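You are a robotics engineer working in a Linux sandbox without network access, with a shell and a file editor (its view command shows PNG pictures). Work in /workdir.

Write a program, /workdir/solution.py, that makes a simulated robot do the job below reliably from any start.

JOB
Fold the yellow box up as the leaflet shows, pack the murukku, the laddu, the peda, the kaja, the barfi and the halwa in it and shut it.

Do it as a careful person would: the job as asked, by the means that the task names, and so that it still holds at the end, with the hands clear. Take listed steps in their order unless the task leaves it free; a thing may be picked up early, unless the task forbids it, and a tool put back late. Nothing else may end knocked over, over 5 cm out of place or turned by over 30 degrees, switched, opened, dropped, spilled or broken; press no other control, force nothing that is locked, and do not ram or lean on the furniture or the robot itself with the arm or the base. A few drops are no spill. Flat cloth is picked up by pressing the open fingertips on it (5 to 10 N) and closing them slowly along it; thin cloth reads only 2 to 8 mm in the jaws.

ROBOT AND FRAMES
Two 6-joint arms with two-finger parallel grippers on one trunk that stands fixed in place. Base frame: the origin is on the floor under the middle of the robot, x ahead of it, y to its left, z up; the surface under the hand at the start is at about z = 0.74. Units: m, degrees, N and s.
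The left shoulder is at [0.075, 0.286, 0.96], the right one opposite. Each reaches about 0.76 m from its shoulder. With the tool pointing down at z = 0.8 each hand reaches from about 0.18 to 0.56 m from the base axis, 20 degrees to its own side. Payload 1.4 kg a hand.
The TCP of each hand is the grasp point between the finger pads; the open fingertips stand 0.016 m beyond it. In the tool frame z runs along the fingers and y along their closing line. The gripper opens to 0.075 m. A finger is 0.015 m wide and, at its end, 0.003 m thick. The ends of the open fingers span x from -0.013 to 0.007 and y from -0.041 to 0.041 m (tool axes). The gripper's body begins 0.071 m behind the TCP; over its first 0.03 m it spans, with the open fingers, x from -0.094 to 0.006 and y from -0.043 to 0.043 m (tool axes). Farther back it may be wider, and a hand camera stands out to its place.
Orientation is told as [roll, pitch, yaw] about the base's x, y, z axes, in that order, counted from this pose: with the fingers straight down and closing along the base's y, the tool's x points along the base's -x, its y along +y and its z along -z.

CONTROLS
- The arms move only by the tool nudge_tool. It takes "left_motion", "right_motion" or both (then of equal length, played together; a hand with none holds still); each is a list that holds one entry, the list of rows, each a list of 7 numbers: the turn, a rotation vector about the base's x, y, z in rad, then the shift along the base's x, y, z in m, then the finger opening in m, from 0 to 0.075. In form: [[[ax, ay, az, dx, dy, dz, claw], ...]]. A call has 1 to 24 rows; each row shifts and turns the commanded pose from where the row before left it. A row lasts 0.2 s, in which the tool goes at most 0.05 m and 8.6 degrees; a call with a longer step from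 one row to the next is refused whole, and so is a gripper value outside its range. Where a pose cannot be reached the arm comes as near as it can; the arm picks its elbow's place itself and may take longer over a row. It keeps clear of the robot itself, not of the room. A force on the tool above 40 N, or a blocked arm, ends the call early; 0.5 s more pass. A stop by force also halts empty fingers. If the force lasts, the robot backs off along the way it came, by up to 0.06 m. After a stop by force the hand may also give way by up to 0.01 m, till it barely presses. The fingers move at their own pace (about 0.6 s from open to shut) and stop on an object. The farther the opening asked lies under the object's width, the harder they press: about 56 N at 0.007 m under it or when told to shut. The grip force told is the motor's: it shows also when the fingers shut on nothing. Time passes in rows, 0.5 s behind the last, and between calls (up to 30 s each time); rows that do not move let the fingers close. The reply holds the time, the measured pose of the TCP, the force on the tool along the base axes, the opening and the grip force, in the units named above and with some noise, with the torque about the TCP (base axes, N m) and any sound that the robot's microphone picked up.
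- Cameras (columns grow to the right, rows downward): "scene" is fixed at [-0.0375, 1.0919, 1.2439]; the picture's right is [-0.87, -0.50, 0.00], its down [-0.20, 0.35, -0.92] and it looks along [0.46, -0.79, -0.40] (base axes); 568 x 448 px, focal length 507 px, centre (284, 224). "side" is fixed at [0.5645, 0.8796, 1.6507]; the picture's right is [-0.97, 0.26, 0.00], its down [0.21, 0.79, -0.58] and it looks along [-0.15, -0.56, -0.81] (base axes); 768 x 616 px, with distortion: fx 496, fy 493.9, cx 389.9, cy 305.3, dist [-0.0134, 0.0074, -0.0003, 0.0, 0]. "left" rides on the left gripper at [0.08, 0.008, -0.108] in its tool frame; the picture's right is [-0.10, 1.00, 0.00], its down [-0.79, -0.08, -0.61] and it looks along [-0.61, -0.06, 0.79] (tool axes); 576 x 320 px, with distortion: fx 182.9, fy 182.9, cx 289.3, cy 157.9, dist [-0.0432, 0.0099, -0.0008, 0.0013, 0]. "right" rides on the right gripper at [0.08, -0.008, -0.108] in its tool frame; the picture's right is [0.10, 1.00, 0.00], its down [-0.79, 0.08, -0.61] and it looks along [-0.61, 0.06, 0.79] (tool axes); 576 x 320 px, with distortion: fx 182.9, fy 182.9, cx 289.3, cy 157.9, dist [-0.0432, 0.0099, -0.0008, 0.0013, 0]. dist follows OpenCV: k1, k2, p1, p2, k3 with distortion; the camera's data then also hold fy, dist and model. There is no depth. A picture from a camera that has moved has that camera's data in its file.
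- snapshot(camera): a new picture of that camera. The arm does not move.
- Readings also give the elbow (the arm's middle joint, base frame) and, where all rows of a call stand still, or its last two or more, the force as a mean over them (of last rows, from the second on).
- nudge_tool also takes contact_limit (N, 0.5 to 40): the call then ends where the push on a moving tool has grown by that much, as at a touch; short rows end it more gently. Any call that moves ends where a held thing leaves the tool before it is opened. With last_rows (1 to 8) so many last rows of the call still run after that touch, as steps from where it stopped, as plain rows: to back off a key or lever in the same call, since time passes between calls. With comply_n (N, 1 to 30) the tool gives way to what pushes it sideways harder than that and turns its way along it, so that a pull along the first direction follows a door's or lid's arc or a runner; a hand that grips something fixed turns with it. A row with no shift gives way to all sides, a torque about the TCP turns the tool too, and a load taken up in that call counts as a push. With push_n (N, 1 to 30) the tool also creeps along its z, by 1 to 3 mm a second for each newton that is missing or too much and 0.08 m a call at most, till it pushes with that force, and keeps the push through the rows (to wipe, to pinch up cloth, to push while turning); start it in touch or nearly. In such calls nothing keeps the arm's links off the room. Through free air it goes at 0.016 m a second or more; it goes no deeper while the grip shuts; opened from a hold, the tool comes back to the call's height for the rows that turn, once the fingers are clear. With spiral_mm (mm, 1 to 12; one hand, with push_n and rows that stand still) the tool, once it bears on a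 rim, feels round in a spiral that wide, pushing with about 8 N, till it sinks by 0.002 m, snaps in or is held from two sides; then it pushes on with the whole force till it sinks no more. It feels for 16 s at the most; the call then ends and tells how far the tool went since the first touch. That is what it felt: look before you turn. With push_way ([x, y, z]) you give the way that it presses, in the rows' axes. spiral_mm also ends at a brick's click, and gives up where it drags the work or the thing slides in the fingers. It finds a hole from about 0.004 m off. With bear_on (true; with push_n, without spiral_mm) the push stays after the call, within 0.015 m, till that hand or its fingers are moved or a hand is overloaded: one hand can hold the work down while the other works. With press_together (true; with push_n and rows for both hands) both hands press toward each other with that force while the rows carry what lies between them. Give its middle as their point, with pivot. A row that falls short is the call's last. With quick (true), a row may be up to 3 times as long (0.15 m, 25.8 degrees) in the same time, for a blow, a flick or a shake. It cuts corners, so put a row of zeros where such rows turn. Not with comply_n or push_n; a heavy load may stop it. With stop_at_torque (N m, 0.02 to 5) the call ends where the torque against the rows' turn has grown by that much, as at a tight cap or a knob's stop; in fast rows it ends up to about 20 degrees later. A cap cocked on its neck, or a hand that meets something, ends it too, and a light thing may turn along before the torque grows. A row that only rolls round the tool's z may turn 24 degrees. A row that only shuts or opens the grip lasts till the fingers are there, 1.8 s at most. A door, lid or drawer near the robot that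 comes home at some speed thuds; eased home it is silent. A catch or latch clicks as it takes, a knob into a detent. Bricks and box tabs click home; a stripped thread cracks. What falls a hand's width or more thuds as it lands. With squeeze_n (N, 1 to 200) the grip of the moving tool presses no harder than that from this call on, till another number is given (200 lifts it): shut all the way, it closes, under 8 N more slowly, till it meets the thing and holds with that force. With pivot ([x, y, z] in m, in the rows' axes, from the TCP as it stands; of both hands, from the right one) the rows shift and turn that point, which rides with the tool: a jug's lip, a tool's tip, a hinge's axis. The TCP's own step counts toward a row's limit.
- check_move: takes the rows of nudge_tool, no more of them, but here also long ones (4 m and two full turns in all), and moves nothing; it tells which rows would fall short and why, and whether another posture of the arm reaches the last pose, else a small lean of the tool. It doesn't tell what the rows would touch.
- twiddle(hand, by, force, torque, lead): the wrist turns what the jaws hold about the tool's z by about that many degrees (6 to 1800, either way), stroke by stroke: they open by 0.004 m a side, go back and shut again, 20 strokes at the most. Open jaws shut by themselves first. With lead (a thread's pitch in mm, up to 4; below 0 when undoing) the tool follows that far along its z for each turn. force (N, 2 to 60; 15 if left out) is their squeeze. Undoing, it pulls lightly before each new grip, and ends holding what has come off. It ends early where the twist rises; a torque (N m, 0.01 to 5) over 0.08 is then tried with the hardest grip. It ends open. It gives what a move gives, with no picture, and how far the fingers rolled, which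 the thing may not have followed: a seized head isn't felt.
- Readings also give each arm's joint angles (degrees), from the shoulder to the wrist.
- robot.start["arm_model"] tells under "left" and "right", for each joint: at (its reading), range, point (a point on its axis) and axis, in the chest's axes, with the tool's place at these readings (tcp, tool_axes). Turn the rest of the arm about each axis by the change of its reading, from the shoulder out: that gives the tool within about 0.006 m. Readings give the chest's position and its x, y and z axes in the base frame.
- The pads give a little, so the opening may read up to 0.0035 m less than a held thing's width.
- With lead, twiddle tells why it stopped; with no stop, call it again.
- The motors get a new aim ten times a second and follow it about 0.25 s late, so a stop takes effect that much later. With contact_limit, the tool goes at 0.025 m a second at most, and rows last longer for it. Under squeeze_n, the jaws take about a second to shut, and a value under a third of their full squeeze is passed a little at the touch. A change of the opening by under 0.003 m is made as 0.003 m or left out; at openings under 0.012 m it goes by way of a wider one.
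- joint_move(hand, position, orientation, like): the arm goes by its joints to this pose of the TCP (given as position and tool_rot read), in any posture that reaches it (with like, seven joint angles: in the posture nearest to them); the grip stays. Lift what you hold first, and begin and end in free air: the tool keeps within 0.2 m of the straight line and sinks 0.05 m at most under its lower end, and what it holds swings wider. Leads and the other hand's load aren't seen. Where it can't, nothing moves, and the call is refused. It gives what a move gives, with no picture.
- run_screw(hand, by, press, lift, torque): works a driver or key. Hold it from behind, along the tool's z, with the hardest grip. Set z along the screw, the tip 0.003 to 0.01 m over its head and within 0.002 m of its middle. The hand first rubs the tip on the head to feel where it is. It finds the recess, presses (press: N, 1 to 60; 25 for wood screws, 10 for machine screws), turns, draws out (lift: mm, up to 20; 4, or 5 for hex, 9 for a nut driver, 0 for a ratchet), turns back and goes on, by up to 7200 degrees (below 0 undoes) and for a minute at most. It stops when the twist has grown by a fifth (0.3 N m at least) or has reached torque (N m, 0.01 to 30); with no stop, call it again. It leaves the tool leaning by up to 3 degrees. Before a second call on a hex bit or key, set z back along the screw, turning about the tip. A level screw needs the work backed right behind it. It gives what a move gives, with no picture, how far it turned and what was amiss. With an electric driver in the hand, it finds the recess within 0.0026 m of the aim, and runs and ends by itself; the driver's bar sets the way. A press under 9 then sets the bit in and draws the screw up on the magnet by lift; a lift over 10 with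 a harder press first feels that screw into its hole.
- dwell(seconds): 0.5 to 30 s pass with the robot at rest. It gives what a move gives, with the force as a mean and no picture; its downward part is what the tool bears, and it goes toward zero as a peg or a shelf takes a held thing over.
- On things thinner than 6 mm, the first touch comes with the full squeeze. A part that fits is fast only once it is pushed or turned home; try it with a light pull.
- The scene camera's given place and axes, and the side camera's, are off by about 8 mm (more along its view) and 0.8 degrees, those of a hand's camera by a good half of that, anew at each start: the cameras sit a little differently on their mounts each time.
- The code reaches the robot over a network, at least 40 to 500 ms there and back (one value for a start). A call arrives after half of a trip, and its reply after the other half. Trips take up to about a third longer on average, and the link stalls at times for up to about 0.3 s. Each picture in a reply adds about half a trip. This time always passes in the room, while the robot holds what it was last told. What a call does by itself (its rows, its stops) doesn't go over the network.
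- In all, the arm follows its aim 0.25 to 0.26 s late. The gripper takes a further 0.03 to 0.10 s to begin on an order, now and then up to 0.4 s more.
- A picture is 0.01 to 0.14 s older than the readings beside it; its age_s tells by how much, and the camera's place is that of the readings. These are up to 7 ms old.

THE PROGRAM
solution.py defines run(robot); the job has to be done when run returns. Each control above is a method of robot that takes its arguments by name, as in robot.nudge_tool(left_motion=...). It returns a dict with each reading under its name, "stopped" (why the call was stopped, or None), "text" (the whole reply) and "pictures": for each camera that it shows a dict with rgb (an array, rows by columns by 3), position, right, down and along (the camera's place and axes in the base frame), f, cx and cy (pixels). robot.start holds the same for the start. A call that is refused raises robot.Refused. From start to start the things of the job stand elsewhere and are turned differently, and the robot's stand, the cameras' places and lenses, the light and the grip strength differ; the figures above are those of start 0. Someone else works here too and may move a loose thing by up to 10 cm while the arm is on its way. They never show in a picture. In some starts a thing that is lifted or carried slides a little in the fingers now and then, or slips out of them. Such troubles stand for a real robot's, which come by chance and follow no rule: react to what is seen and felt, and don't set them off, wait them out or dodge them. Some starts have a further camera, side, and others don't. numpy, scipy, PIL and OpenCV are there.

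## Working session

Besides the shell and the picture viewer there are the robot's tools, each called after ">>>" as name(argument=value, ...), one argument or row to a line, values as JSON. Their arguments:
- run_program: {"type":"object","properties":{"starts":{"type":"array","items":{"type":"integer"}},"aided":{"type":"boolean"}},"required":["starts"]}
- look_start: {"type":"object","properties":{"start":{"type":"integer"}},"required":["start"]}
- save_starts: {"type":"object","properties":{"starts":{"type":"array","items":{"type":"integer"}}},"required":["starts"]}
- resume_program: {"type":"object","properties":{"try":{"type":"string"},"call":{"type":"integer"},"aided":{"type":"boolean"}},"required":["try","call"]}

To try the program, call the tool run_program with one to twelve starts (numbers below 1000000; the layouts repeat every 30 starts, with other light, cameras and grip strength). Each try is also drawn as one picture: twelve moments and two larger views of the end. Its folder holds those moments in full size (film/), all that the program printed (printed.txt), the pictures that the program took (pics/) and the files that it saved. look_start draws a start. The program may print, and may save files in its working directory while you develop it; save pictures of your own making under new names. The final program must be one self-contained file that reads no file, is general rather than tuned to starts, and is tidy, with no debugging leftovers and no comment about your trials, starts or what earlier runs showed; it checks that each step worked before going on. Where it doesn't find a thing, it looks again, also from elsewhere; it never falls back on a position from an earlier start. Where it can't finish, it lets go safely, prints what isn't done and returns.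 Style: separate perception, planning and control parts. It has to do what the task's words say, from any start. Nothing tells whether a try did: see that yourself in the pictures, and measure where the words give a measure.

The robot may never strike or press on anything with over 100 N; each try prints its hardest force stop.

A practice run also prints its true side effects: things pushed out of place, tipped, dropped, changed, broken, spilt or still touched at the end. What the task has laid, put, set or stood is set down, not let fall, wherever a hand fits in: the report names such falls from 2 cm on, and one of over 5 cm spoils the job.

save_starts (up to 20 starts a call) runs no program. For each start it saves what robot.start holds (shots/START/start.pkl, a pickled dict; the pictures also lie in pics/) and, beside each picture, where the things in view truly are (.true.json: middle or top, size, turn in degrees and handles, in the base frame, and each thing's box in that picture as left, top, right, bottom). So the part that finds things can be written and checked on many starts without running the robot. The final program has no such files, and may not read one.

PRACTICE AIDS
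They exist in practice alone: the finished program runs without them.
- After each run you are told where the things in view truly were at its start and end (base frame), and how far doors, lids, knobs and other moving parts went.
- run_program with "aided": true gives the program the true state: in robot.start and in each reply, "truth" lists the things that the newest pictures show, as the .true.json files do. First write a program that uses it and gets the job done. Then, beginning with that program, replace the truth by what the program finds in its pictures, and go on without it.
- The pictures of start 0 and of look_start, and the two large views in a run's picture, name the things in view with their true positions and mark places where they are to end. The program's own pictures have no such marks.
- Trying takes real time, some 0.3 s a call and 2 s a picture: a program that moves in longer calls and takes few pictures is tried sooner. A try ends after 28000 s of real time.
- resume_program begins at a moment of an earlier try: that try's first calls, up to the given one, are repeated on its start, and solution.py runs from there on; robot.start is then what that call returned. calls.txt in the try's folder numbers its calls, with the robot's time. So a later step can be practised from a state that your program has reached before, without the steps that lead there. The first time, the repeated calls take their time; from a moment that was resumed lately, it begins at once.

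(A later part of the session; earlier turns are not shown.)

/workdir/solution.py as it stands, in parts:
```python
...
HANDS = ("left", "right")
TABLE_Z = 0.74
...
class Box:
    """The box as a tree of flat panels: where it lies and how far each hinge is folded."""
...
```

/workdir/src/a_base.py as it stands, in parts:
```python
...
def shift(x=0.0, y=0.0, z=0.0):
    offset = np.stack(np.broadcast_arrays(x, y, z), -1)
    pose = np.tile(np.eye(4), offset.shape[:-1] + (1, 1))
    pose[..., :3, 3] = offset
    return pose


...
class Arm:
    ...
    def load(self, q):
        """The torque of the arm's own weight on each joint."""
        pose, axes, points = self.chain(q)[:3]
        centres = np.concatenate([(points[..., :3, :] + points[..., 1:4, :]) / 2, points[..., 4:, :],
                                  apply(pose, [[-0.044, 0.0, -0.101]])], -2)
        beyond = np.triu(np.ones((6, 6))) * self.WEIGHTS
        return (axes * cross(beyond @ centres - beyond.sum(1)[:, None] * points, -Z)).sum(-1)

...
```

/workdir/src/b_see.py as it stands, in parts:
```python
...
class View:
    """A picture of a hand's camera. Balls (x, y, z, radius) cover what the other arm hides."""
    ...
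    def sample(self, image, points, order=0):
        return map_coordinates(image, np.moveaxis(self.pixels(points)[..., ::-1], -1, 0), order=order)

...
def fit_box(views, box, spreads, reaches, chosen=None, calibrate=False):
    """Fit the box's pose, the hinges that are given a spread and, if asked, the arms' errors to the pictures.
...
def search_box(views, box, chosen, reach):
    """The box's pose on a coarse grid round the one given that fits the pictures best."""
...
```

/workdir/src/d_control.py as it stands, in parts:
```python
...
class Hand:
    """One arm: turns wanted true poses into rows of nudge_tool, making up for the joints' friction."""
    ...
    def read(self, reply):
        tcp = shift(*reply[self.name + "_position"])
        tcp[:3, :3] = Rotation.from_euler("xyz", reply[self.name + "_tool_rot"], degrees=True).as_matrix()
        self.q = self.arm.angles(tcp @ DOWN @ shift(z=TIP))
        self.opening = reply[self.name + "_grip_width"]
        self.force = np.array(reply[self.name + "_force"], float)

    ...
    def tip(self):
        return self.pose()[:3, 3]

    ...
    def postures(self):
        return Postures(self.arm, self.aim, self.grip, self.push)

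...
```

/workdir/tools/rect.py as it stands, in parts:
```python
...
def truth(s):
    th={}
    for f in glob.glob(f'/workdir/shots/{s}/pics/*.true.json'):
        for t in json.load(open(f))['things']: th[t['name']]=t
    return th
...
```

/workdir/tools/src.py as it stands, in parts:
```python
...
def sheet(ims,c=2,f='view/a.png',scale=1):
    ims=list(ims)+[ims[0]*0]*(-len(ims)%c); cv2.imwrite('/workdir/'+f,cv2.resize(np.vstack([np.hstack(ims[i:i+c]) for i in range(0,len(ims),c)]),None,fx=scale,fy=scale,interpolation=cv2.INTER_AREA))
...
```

```bash
cd /workdir && cat dev/devtools.py dev/steps.py tools/exp.sh tools/dry.py tools/feas.py tools/src.py tools/lg.sh
```

```text
import pickle, sys, time, os
np.set_printoptions(precision=1, suppress=True, linewidth=220)
class Spy:
    """wraps the robot: remembers truth, logs"""
    def __init__(s, robot):
        s.r = robot; s.start = robot.start; s.Refused = robot.Refused; s.T = {}; s.now = {}; s.n = 0; s.note(robot.start); s.out = open('log.txt', 'w'); s.last = robot.start; s.shown = {}
    def note(s, r):
        if 'truth' in r: s.now = {t['name'].replace('yellow box ', '').replace('lid wing', 'wing').replace('lid flap', 'tuck flap'): t for t in r['truth']}; s.T.update(s.now)
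    def say(s, *a): print(*a, file=s.out, flush=True)
    def __getattr__(s, name):
        def call(**kw):
            r = getattr(s.r, name)(**kw); s.n += 1; s.note(r)
            if 't' in r: s.last = r
            return r
        return call
    def angles(s):
        b = s.now.get('yellow box'); items = {}
        if b: items['box'] = f"{b['centre'][0]*1000:.0f},{b['centre'][1]*1000:.0f},{b['centre'][2]*1000-741:.0f} y{b['yaw']+90:.0f} t{b['tilt']}"
        for n, t in sorted(s.now.items()):
            if 'now' in t: items[n] = f"{''.join(w[0] for w in n.split())}={round(t['now'], 1 if 0.5 < abs(t['now']) < 25 else None)}"
        out = [v for k, v in items.items() if s.shown.get(k, v[:v.find('=')] + '=0') != v]; s.shown.update(items)
        return '| ' + ' '.join(out)
def fmt(v, d=0): return ','.join(f'{x:.{d}f}' for x in v)
class DevRig(Rig):
    tag = ''; frame = np.eye(4); data = []
    def play(s, rest=1, **kw):
        moving = [h for h in s.hands if h.rows]; r = Rig.play(s, rest, **kw); I = inverse(s.frame)
        if r is None: return
        s.tag = s.tag or sys._getframe(1).f_code.co_name
        extra = {k: str(v)[:90] for k, v in r.items() if not k.startswith(('left_', 'right_', 'chest', 'left j', 'right j', 'stops so', 'stopped in')) and k not in ('text', 't', 'truth', 'pictures') and v}
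        txt = ''
        for h in moving:
            a, b = I @ h.goal(), I @ h.pose()
            txt += f" {h.name[0]} {fmt(a[:3,3]*1000)} e {fmt((b-a)[:3,3]*1000)} {norm(turn_between(a,b)):.0f}d F {fmt(I[:3,:3]@h.force)} g{h.opening*1000:.0f}" + (f"/{r[h.name+chr(95)+'grasp_force']:.0f}N" if h.opening > 0.001 and r.get(h.name+"_grasp_force",0) > 2 else "")
            s.data.append((h.name, h.q, h.aim, h.command, h.way, h.force, r[h.name + '_moment'], s.tag))
        s.robot.say(f"#{s.robot.n} {s.tag}{txt}", s.robot.angles(), extra or '')
        pickle.dump(s.data, open('data.pkl', 'wb')); s.tag = ''
        return r
    def snap(s, *cams):
        for c in cams:
            r = s.robot.snapshot(camera=c); a = s.robot.angles()
            if len(a) > 2: s.robot.say(f'#{s.robot.n} snap', c, a)
            pickle.dump((c, r['pictures'][c], {h.name: (h.q, h.way, h.opening) for h in s.hands}, s.robot.now, dict(s.robot.T)), open(f'snap{s.robot.n:04d}.pkl', 'wb'))
        return r['pictures'][c]
    def box(s, **exp):
        T = s.robot.T; b = T['yellow box']
        box = Box(shift(b['centre'][0], b['centre'][1], TABLE_Z) @ turn(Z, b['yaw'] + 90.0), {n: T[n]['now'] for n in Box.PARENT if n in T and 'now' in T[n]})
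        for n in Box.PARENT:
            k = ''.join(w[0] for w in n.split())
            if k in exp and ('fake' in s.robot.last or n not in T): box.angles[n] = exp[k]
        s.frame = box.pose; return box
def setup(robot, start=0, state=None):
    spy = Spy(robot); errs, Rb, c = pickle.load(open(f'/workdir/dev/cal{start}.pkl', 'rb'))
    if state: spy.start = pickle.load(open(f'/workdir/shots/{start}/start.pkl', 'rb'))
    rig = DevRig(spy)
    for h in rig.hands:
        e = errs[h.name].copy(); i = [0, 1, 2, 3, 4, 5, 9, 10, 14, 15, 16]; e[i] = np.degrees(e[i]); e[8] -= 0.003; h.arm.errors = e
    rig.frame = shift(*c); rig.frame[:3, :3] = Rb
    if state:
        spy.n, st, T, rig.frame = pickle.load(open('/workdir/runs/' + state, 'rb')); spy.T = T | spy.T
        for h in rig.hands: h.__dict__.update(st[h.name]); h.run = h.run * 0; h.learn_drag()
    return rig
def save(rig):
    pickle.dump((rig.robot.n, {h.name: {k: v for k, v in h.__dict__.items() if k != 'arm'} for h in rig.hands}, rig.robot.T, rig.frame), open(f'state{rig.robot.n}.pkl', 'wb')); rig.robot.say('SAVED', rig.robot.n)
def mm(x=0, y=0, z=0): return shift(x / 1000, y / 1000, z / 1000)
def guarded(f):
    def run(robot):
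        try: f(robot)
        except Failure as e: print('FAIL', e)
    return run
def devjob(robot, start=9, state=None, **exp):
    rig = setup(robot, start, state); job = Job(rig); T = rig.robot.T; t = T['pink tray']; P = shift(*t['centre'][:2], TABLE_Z) @ turn(Z, t['yaw'] + 90.0)
    job.room = [Block(P, [-.14, -.1, 0], [.14, .1, .014]), Block(P, [-.115, -.07, 0], [.115, .075, .04]), Block(np.eye(4), [.45, P[1, 3] + .53, .7], [.8, 1.2, 1.02])]
    def look():
        old = job.box; seen = set()
        for c in job.cams: rig.snap(c); seen |= set(rig.robot.now)
        job.box = rig.box(**exp)
        if old and 'fake' in rig.robot.last: job.box = old
        elif old: job.box.angles = {n: job.box.angles[n] if n in seen else a for n, a in old.angles.items()}
        rig.frame = job.box.pose
    job.sweets = {n: shift(*T[n]['centre'][:2], T[n]['foot_top_z'][0]) @ turn(Z, T[n]['yaw']) for n in SWEETS}
    job.look = look; job.cams = ('side',); job.box = rig.box(**exp)
    return job, rig
def go(rig, tag, **kw): rig.tag = tag; return rig.play(**kw)
def grasp(r, t, slant=0, flip=0):
    """in a flap's frame; slant>0: fingers point toward +y; flip=0: camera toward -y"""
    return mm(r, t, 0) @ turn(Z, -slant) @ np.array([[0, 0, -1, 0], [-1, 0, 0, 0], [0, 1, 0, 0], [0, 0, 0, 1.]]) @ turn(Z, 180. * flip)
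def side_pinches(box): return np.concatenate([box.frame(n + ' side') @ pinch_poses([(0.02, t) for t in (-0.04, 0, 0.04)], 180 + np.arange(-60, 61, 10)) for n in HANDS])
def wing_pinches(side, ways=np.arange(-10, 101, 10), ts=(0.125,)): return pinch_poses([(0.022, -side * t) for t in ts], 180 - side * ways)
def tuck_pinches(): return pinch_poses([(0.02, t) for t in (-0.06, -0.03, 0, 0.03, 0.06)], 180 + np.arange(-90, 91, 15))
#!/bin/bash
# exp.sh name [start] < body : builds a dev solution.py and dry-runs it
cd /workdir; cat > dev/exp_$1.py; cat src/a_base.py src/c_plan.py src/d_control.py src/e_job.py dev/devtools.py dev/steps.py dev/exp_$1.py > solution.py; python3 tools/dry.py $2
"""dry run of a dev solution against a perfect fake robot: shows reach problems and crashes"""
import sys,os,pickle,builtins
sys.path.insert(0,'/workdir/tools'); from rect import truth
S={}; exec(compile(open('/workdir/solution.py').read(),'/workdir/solution.py','exec'),S); np=S['np']; Rot=S['Rotation']
s=int(sys.argv[1]) if len(sys.argv)>1 else 9
class Fake:
    Refused=RuntimeError
    def __init__(f):
        f.start=pickle.load(open(f'/workdir/shots/{s}/start.pkl','rb')); f.n=0
        if 'state=' not in open('/workdir/solution.py').read().split('def run(robot)')[-1]: f.start['truth']=list(truth(s).values())
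    def snapshot(f,camera): return {'pictures':{camera:{}}}
    def nudge_tool(f,**kw): f.n+=1; return {'stopped':None,'t':0,'left_moment':0,'right_moment':0,'fake':1}
read=S['Hand'].read
def rd(h,r):
    if 'fake' in r: h.q=h.aim; h.opening=h.grip
    else: read(h,r)
S['Hand'].read=rd
seen=[]; 
def pr(*a,**k):
    if 'file' in k: return builtins.print(*a,**k)
    if len(seen)<14 and (F.n,a[:2]) not in seen: seen.append((F.n,a[:2])); builtins.print(F.n,*a)
S['print']=pr
os.makedirs('/tmp/dry',exist_ok=True); os.chdir('/tmp/dry'); F=Fake(); S['run'](F); print('calls',F.n)
"""offline feasibility helper: gives job with the box placed anywhere"""
import sys; sys.argv=['x','9']
exec(open('/workdir/tools/dry.py').read().split("os.makedirs")[0])
os.chdir('/tmp/dry'); F=Fake(); globals().update(S); print=builtins.print
def fresh(x,y,yaw=0,tray_y=None,**ang):
    job,rig=devjob(F,state='034_start9/state233.pkl')
    for b in job.room: b.into=b.into@shift(y=-0.138-(y-0.275 if tray_y is None else tray_y))
    job.box.pose=shift(x,y,.74)@turn(Z,yaw)
    for n in Box.PARENT:
        k=''.join(w[0] for w in n.split())
        if k in ang: job.box.angles[n]=ang[k]
    for h in rig.hands: h.q=h.arm.solve(rig.parked(h)); h.restart(); h.grip=0.
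    return job,rig
def attempt(f):
    best_pair.log=best_one.log=None
    try: f()
    except Failure as e: return 'X'+('' if 'room' in str(e) else ':'+str(e)[:14])
    return f'{best_pair.log[0]:.1f}{best_pair.log[1][0][0].hand.name[0]}' if best_pair.log else f'{best_one.log[0]:.2f}'
_init=Options.__init__; seen_opts=[]
def _spy(s,hand,paths,costs,blocks,*a,**k):
    _init(s,hand,paths,costs,blocks,*a,**k); q=hand.arm.solve(paths[:,::max(1,paths.shape[1]//19)]); r=hand.arm.room(q).min(1) if len(q) else np.array([-99.])
    j=np.minimum(q-hand.arm.limits[:,0],hand.arm.limits[:,1]-q)[r.argmax()] if len(q) else np.zeros((1,6))
    seen_opts.append(f"{hand.name[0]}{(r>3).sum()}/{len(s.scores)}"+(f"(j{j.min(0).argmin()+1}@{j.min(1).argmin()}:{r.max():.0f})" if r.max()<=3 else ''))
Options.__init__=_spy
def why(f):
    seen_opts.clear(); return attempt(f)+' '+' '.join(seen_opts)
def explain(k=0, top=4):
    """what limits the k-th Options built last"""
    hand,paths,costs,blocks,a,kw=built[k]; n=paths.shape[1]; some=np.arange(n) if n<20 else np.linspace(0,n-1,9).round().astype(int)
    opening=a[0] if a else kw.get('opening',0.); force=a[1] if len(a)>1 else kw.get('force',np.zeros(3))
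    q=hand.arm.solve(paths[:,some]); ok=np.flatnonzero((hand.arm.room(q).min(1)>3)&np.isfinite(costs))
    if not len(ok): return print('none reached')
    P=Postures(hand.arm,q[ok],np.broadcast_to(opening,n)[some],np.broadcast_to(force,(n,3))[some]); s=P.slack(blocks).min(1)
    for i in np.argsort(-s)[:top]:
        p=P[i]; g={'base':p.slack([])}|{f'b{j}{(b.half*2000).round().astype(int).tolist()}':b.gaps(p.true).min(-1) for j,b in enumerate(blocks)}|{'room':(p.room-3)/1000,'stand':STAND.gaps(p.told[...,:-12,:]).min(-1)-.012}
        print('  ',hand.name,ok[i],[f'{n}@{v.argmin()}:{v.min()*1000:.0f}' for n,v in sorted(g.items(),key=lambda e:e[1].min())[:3]])
built=[]
def _spy2(s,hand,paths,costs,blocks,*a,**k): built.append((hand,paths,costs,blocks,a,k)); _spy(s,hand,paths,costs,blocks,*a,**k)
Options.__init__=_spy2
def why(f):
    seen_opts.clear(); built.clear(); return attempt(f)+' '+' '.join(seen_opts)
import sys,os,pickle,time,glob
sys.path.insert(0,'/workdir/tools'); from rect import truth
for f in sorted(glob.glob('/workdir/src/*.py')): exec(compile(open(f).read(),f,'exec'))
np.set_printoptions(precision=1,suppress=True,linewidth=220)
def draw(view,box,reach=3):
    im=cv2.resize(view.rgb[...,::-1],None,fx=1.5,fy=1.5,interpolation=cv2.INTER_CUBIC); im[cv2.resize(view.seen,None,fx=1.5,fy=1.5)<.5]//=2
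    s,p,a,o=match_edges(view,box,np.ones(len(Box.OWNERS),bool),reach)
    for px,d in zip(view.pixels(p),o): cv2.circle(im,tuple(((px+.5)*1.5-.5).round().astype(int).tolist()),1,(255,80,0) if abs(d)<2 else (0,0,255),-1)
    return im
_v=View.__init__
def _vi(s,p,*a): _v(s,p,*a); s.rgb=p['rgb']
View.__init__=_vi
def sheet(ims,c=2,f='view/a.png',scale=1):
    ims=list(ims)+[ims[0]*0]*(-len(ims)%c); cv2.imwrite('/workdir/'+f,cv2.resize(np.vstack([np.hstack(ims[i:i+c]) for i in range(0,len(ims),c)]),None,fx=scale,fy=scale,interpolation=cv2.INTER_AREA))
def xyw(P): return np.array([P[0,3]*1000,P[1,3]*1000,bearing(*P[:2,0])])
#!/bin/bash
# newest log without bring lines; a second hand that only holds is dropped with -h
cd /workdir; d=${D:-$(ls -d runs/* | tail -1)}; echo $d; sed 's/np\.[a-z0-9]*//g' $d/log.txt | grep -v -E "^#[0-9]+ (bring|let_go|shut_fingers) .*\| *$" | cut -c1-${1:-170}
```

```bash
cd /workdir && cat > /tmp/t1.py <<'E'
exec(open('/workdir/tools/src.py').read())
def start_views(s):
    st=pickle.load(open(f'/workdir/shots/{s}/start.pkl','rb')); H=[Hand(n,st) for n in HANDS]
    return H,[View(st['pictures'][h.name],h.arm,h.way,h.opening,o.postures().true) for h,o in zip(H,H[::-1])]
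if __name__=='__main__' and len(sys.argv)>1:
    ims=[]
    for s in map(int,sys.argv[1:]):
        H,V=start_views(s); ims+=[v.rgb[...,::-1] for v in V]
        T=truth(s); print(s,[ (k,T[k].get('centre'),T[k].get('size'),T[k].get('yaw')) for k in T if 'leaf' in k or 'tray' in k or 'cloth' in k],[h.tip().round(2).tolist() for h in H])
    sheet(ims,2)
E
python3 /tmp/t1.py 1 2 5; tail -4 runs/048*/log.txt | cut -c1-250; cat tools/rect.py | head -20
```

```text
1 [('dishcloth', [0.356, -0.347, 0.759], None, None)] [[0.35, 0.17, 0.94], [0.28, -0.44, 1.01]]
2 [('pink tray', [0.533, -0.09, 0.747], [0.2, 0.28, 0.014], -88.0)] [[0.31, 0.12, 0.93], [0.36, -0.17, 0.94]]
5 [('pink tray', [0.48, -0.14, 0.747], [0.2, 0.28, 0.014], -90.0)] [[0.32, 0.09, 0.94], [0.33, -0.22, 0.94]]
#413 snap scene | ls=91 lw=88 rs=90 rw=88
#414 tuck_in l -78,0,114 e 3,3,-2 1d F 0,1,-1 g61 r 112,-0,90 e 1,4,7 1d F -1,-1,-1 g0 |  
SAVED 418
SAVED 423
import pickle,json,glob,numpy as np,cv2
def proj(p,P):
    R=np.array([p['right'],p['down'],p['along']]); c=(P-p['position'])@R.T
    x=c[...,0]/c[...,2]; y=c[...,1]/c[...,2]
    if 'dist' in p:
        k1,k2,p1,p2,k3=p['dist']; r2=x*x+y*y; g=1+k1*r2+k2*r2**2+k3*r2**3
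        x,y=x*g+2*p1*x*y+p2*(r2+2*x*x), y*g+p1*(r2+2*y*y)+2*p2*x*y
    return np.stack([p['f']*x+p['cx'],p.get('fy',p['f'])*y+p['cy']],-1)
def truth(s):
    th={}
    for f in glob.glob(f'/workdir/shots/{s}/pics/*.true.json'):
        for t in json.load(open(f))['things']: th[t['name']]=t
    return th
def rect(s,cam,res=0.0005):
    p=pickle.load(open(f'/workdir/shots/{s}/start.pkl','rb'))['pictures'][cam]
    t=truth(s)['yellow box']; a=np.radians(t['yaw']+90); c=np.array(t['centre'])
    u,v=np.meshgrid(np.arange(-0.26,0.42,res),np.arange(0.19,-0.19,-res))
    P=np.stack([c[0]+u*np.cos(a)-v*np.sin(a),c[1]+u*np.sin(a)+v*np.cos(a),u*0+0.743],-1)
    m=proj(p,P).astype(np.float32)
    return cv2.remap(p['rgb'],m[...,0]-0.5,m[...,1]-0.5,cv2.INTER_CUBIC)
```

View /workdir/view/a.png

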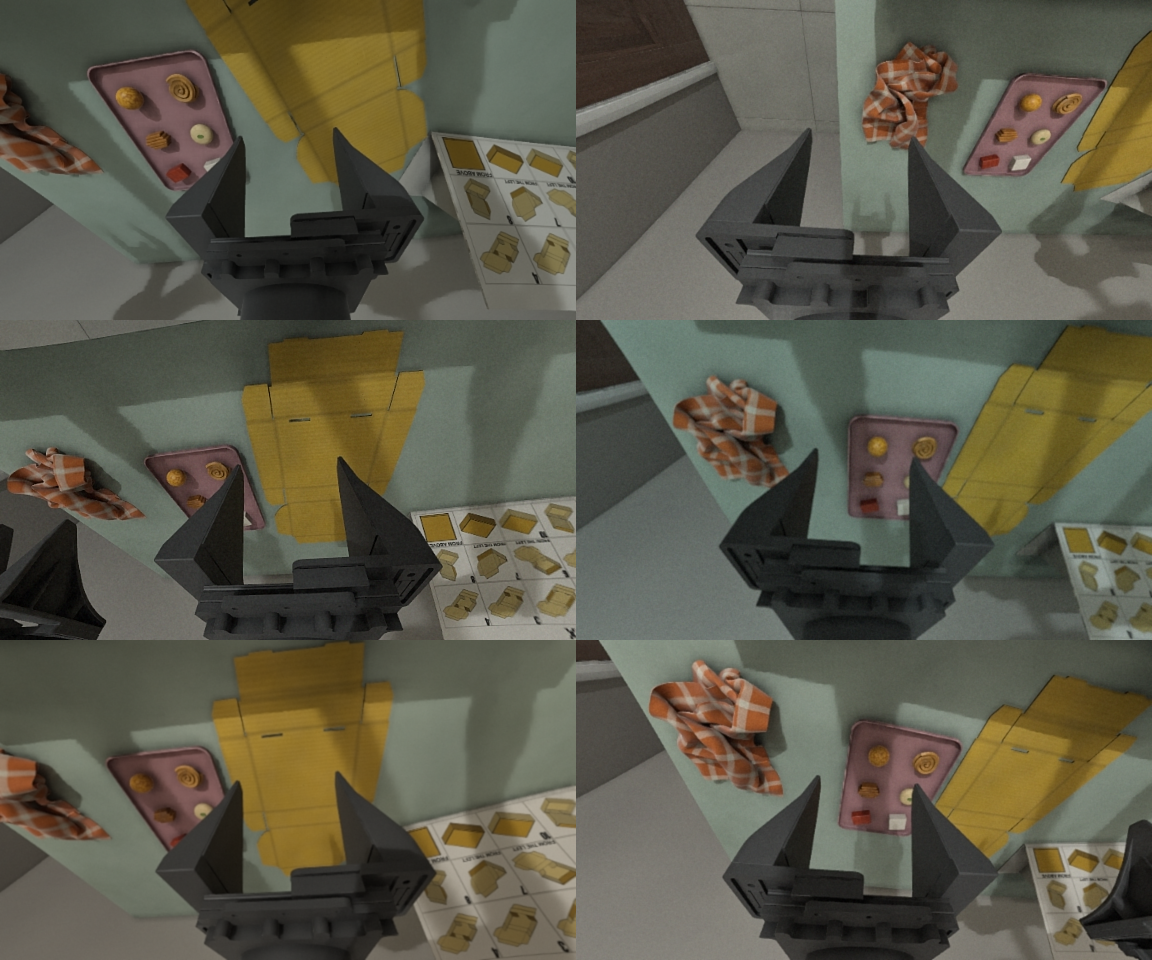

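```bash
cd /workdir && cat > /tmp/t2.py <<'E'
__name__='x'; exec(open('/tmp/t1.py').read())
COL={'table':(60,140,60),'tray':(200,100,220),'white':(255,255,255),'cream':(150,220,240),'red':(0,0,255),'brown':(20,70,140),'card':(0,220,255)}
ims=[]
for s in (1,2,5,10,13,17,22,28):
    H,V=start_views(s)
    x,y=np.meshgrid(np.arange(1.0,0.1,-.005),np.arange(.8,-.6,-.005),indexing='ij'); P=np.dstack([x,y,x*0+TABLE_Z])
    for v in V:
        lab=v.sample(v.labels,P); im=np.array([COL[t[0]] for t in TINTS],np.uint8)[lab]*(v.sample(v.seen,P)>0)[...,None]; ims.append(im.astype(np.uint8))
sheet(ims,4)
for s in range(30):
    H,V=start_views(s); t=truth(s)['yellow box']; t0=time.time()
    ch=np.ones(len(Box.OWNERS),bool)
    b=search_box(V,Box(shift(.37,.1,TABLE_Z)),ch,.2); b2,due,shown=fit_box(V,b,{},(30,24,16,10,6,4,3,3),calibrate=True)
    tr=np.array([t['centre'][0]*1000,t['centre'][1]*1000,t['yaw']+90])
    print(s,xyw(b.pose)-tr,xyw(b2.pose)-tr,int(due.sum()),round(shown.sum()/due.sum(),2),round(time.time()-t0,1))
E
python3 /tmp/t2.py
```

```text
0 [-31.   -5.    1.5] [-5.5 -0.1  0.7] 249 0.98 0.7
1 [-47.  -38.    1.5] [-19.6  -3.2  -0.4] 219 0.95 0.6
2 [-10.    6.   -1.1] [ 7.2 -0.7  0.1] 251 0.97 0.5
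3 [ 5.  17.  -9.8] [13.7  2.  -1. ] 336 0.83 0.6
4 [ -4. -13.  -3.] [ 3.6 -0.3 -2.3] 242 0.94 0.6
5 [ 19.  -25.  -11.6] [ 5.7 -1.8 -1. ] 219 0.98 0.5
6 [-2.   9.   1.6] [-3.   0.2  1.5] 245 0.98 0.5
7 [ 15.  -14.   -1.5] [ 6.8 -3.8 -1.7] 256 0.98 0.6
8 [-17.   13.    1.5] [ 4.7  1.4 -0.2] 210 0.97 0.6
9 [-47.    5.   -8.4] [11.8  0.9 -1. ] 258 0.98 0.6
10 [-2.  -9.  -1.4] [ 0.2  0.4 -2.1] 297 0.97 0.5
11 [-27.   -4.    2.6] [-7.9  1.8  0.3] 281 0.97 0.6
12 [1.  0.  2.4] [-7.   0.8  1.8] 224 0.97 0.5
13 [29.  25.   2.5] [10.3  2.3 -0.3] 265 0.88 0.5
14 [30.  5.  4.] [ 2.4 -3.4 -2.9] 180 0.98 0.6
15 [ -3.  -12.   -0.4] [-9.6  3.8  2.3] 274 0.97 0.6
16 [ 14.  -10.    1.1] [-4.8  2.3  1.8] 180 0.97 0.5
17 [16.   6.  -0.5] [ 2.6  3.3 -0.8] 249 0.98 0.6
18 [10.   2.  -4.4] [0.9 5.6 0.8] 224 0.98 0.6
19 [-20.   4.   2.] [-10.5   3.7   1. ] 259 0.86 0.5
20 [ 3.   0.  -2.4] [ 3.4  2.1 -0.6] 231 0.96 0.5
21 [8.  8.  1.1] [-3.2  9.6  0.8] 233 0.88 0.6
22 [-2.   1.  -0.6] [ 2.7  5.7 -0.5] 287 0.97 0.5
23 [-21. -10.  -4.] [-10.7  -0.3  -0.1] 238 0.97 0.5
24 [-36.    7.    1.6] [-10.4   3.9  -1. ] 278 0.87 0.6
25 [-49.  -15.    5.8] [-14.2   2.7   0.9] 184 0.97 0.6
26 [  2.  -12.   -6.5] [ 2.9 -3.8 -2.6] 275 0.96 0.5
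27 [  0. -17.   0.] [-7.6  1.8  0.6] 253 0.98 0.5
28 [-192.     4.    -1.6] [-174.    12.7    0.8] 209 0.35 0.6
29 [-25.   12.   -2.9] [-0.2  2.8 -0.1] 279 0.98 0.6
```

View /workdir/view/a.png

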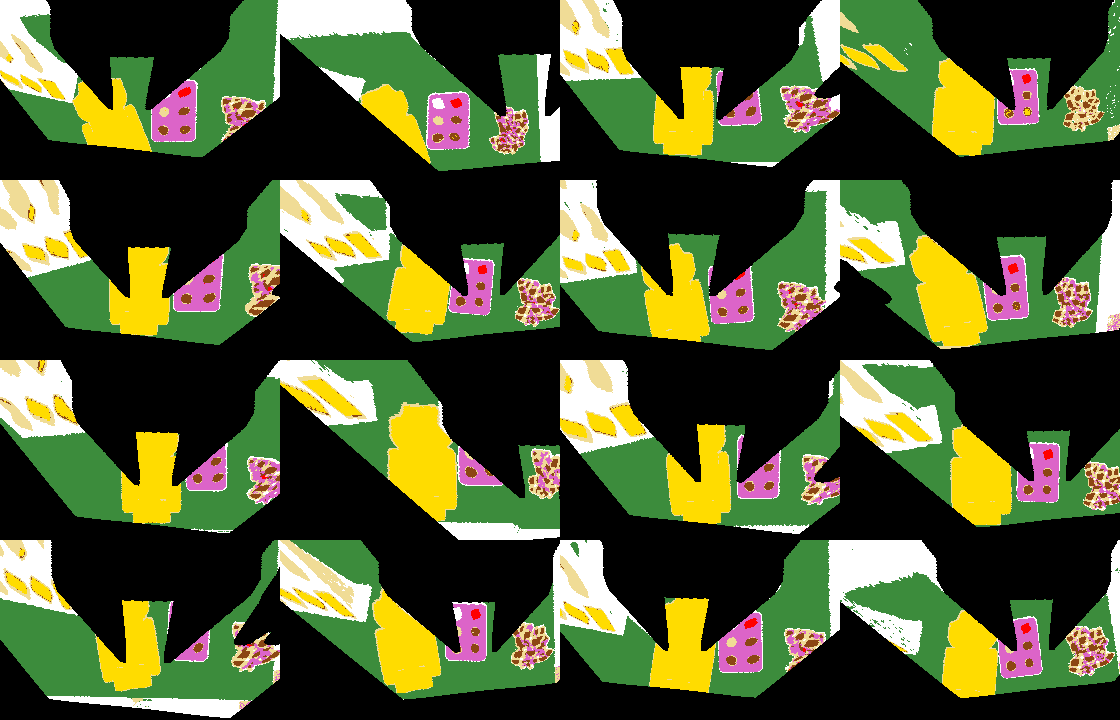

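```bash
cd /workdir && D=$(ls -d runs/034*) tools/lg.sh 150 | head -22; D=$(ls -d runs/048*) tools/lg.sh 190 | head -18; grep -h slide runs/03[01]*/log.txt | cut -c1-200; cat dev/exp_2[3-6].py | grep -v -E "^@|^def" | cut -c1-260 | head -24
```

```text
runs/034_start9
#216 low l -77,54,11 e 5,-3,2 1d F -0,-2,7 g30 | 442,128,0 y-4 t0 fw=89 iw=54 lbe=70 ls=90 rbe=85 rs=90 wt=97 
#217 s16 l -81,54,11 e 5,-2,0 1d F 3,-1,1 g23/13N | iw=64 wt=96 
#218 s30 l -81,54,11 e 5,-1,0 1d F -2,-0,-3 g22/27N | iw=69 wt=92 
#219 a5 l -81,54,11 e 1,-2,1 1d F 0,-1,-0 g15/28N | iw=97 wt=74 
#220 a10 l -81,54,11 e -2,-2,1 2d F 5,-3,2 g14/34N | 441,129,1 y-3 t0 iw=106 wt=68 
#221 a15 l -81,54,11 e -2,-2,2 2d F 4,-1,4 g17/31N | wt=63 
#222 s40 l -82,54,11 e -0,-2,2 1d F -2,-1,3 g14/32N | 440,129,0 y-3 t0 iw=102 rs=89 wt=72 
#223 s50 l -82,54,11 e -1,-2,2 1d F -3,1,4 g14/32N |  
#224 s60 l -82,54,11 e -1,-2,2 1d F -2,-0,5 g14/31N | wt=71 
#225 s80 l -82,54,11 e -1,-2,2 1d F -1,-1,4 g13/31N | iw=103 
#226 a0 l -83,54,11 e -2,-2,1 1d F -1,-0,2 g9/47N | fw=90 iw=104 ls=89 wt=76 
#227 a-5 l -83,54,11 e -3,-2,1 1d F -6,1,1 g9/48N | iw=100 wt=80 {'heard': 'click, click'}
SAVED 228
#229 open16 l -83,54,11 e 0,2,-0 0d F 2,-1,-1 g16 |  
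#230 run l -83,54,81 e 1,1,1 0d F 0,0,-1 g40 | 440,130,0 y-3 t0 
#231 let_go r 19,-46,63 e 0,2,0 1d F -0,1,-1 g0 | 440,130,1 y-3 t0 
SAVED 233
runs/048_start9
PLAN tuck left 2.81 [((25), (1.0)), ((20), (0.81))]
#398 tuck_in l -19,119,116 e 2,1,0 1d F -1,-1,-0 g36 | 346,142,0 y0 t0 lbe=90 ls=92 lw=90 l=69 rbe=96 rs=92 rw=90 tf=64 
#399 bring r 112,-0,90 e -1,3,4 1d F -4,-4,1 g0 | bw=90 
#400 bring l -45,0,170 e 2,-0,-2 0d F 0,-1,0 g36 | wt=79 
#401 tuck_in r 100,-0,30 e 4,-4,-4 1d F 4,3,-2 g0 |  
#402 tuck_in l -69,0,111 e -2,2,-3 1d F 1,-0,1 g36 r 100,-0,30 e 4,-4,-4 1d F 5,3,-1 g0 | fw=90 iw=100 
#403 tuck_in l -61,0,101 e 1,-1,-0 1d F -3,-0,3 g37 r 100,-0,30 e -2,-2,-5 2d F 3,2,0 g0 | 347,142,0 y0 t0 tf=84 
#404 tuck_in l -51,0,96 e 1,-1,-0 1d F -6,0,4 g37 r 100,-0,30 e -3,-1,-5 1d F 4,-1,1 g0 | tf=116 
#405 tuck_in l -53,0,85 e 2,-1,-3 1d F -2,0,2 g36 r 100,-0,30 e -5,-1,-4 2d F 2,-2,0 g0 | 345,142,0 y0 t0 l=72 tf=118 
#406 tuck_in l -56,0,74 e 2,-2,-3 1d F 0,1,4 g35/4N r 100,-0,30 e -6,-0,-4 2d F -0,0,-1 g0 | l=77 tf=120 
#407 tuck_in l -59,0,65 e 4,-2,-3 1d F 1,0,4 g34/3N r 100,-0,30 e -7,-0,-5 2d F -0,-0,-0 g0 | l=81 tf=118 
#408 tuck_in l -75,0,66 e 9,-5,-2 2d F 1,1,2 g59 r 100,-0,30 e 2,1,-0 1d F 0,1,-2 g0 | 328,141,0 y1 t0 bw=88 l=82 tf=94 
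#409 tuck_in l -78,0,54 e 12,-5,3 3d F -0,0,7 g61 r 100,-0,30 e 3,1,0 1d F 0,1,-0 g0 | bw=87 l=90 rbe=89 tf=89 
#410 tuck_in l -78,0,54 e 12,-4,2 3d F 0,0,12 g61 |  
#411 tuck_in l -78,0,54 e 11,-4,2 3d F 2,-1,16 g61 | iw=99 wt=80 
#413 snap scene | ls=91 lw=88 rs=90 rw=88
#414 tuck_in l -78,0,114 e 3,3,-2 1d F 0,1,-1 g61 r 112,-0,90 e 1,4,7 1d F -1,-1,-1 g0 |  
#143 slide l 79,42,4 e 0,2,-2 1d F -5,0,5 g0 r 36,-56,4 e -7,-2,-2 2d F -5,-3,7 g0 | 441,133,0 y0 t0 
#144 slide l 79,42,74 e 1,-1,2 1d F -0,0,-1 g0 r 36,-56,74 e -2,4,1 1d F 0,0,-2 g0 | 441,133,1 y0 t0 
    job, rig = devjob(robot, state='042_start9/state322.pkl'); L, R = rig.hands; job.cams = ('side', 'scene')
    job.box.angles['tuck flap'] = 63.
    job.lower_lid(); job.look(); save(rig)
    if job.box.angles['lid'] < 45: return
    job.tuck_in(); job.look(); save(rig)
    job.press_lid(); job.look(); robot.dwell(seconds=10) if 'fake' not in rig.robot.last else 0; job.look(); save(rig)
    job, rig = devjob(robot, state='040_start9/state263.pkl'); L, R = rig.hands; job.cams = ('side', 'scene', 'right', 'left')
    job.lift_lid(shift(0.36, 0.14, 0.74)); job.look(); save(rig)
    job.shut_fingers(); job.carry(shift(0.335, 0.14, 0.74)); job.look()
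    job.crease_wings(); job.look(); save(rig)
    job.crease_tuck(shift(0.345, 0.14, 0.74), 0.); job.look(); save(rig)
    job.lower_lid(); job.look(); save(rig)
    if job.box.angles['lid'] < 45: return
    job.tuck_in(); job.look(); save(rig)
    job.press_lid(); job.look(); robot.dwell(seconds=10) if 'fake' not in rig.robot.last else 0; job.look(); save(rig)
    job, rig = devjob(robot, state='046_start9/state323.pkl'); L, R = rig.hands; job.cams = ('side', 'scene', 'right', 'left')
    job.pack(); job.look(); save(rig)
    job.lower_lid(); job.look(); save(rig)
    if job.box.angles['lid'] < 45: return
    job.tuck_in(); job.look(); save(rig)
    job.press_lid(); job.look(); robot.dwell(seconds=10) if 'fake' not in rig.robot.last else 0; job.look(); save(rig)
    job, rig = devjob(robot, state='047_start9/state397.pkl'); L, R = rig.hands; job.cams = ('side', 'scene', 'right', 'left')
    job.tuck_in(); job.look(); save(rig)
    if 'fake' not in rig.robot.last: rig.robot.dwell(seconds=20)
```

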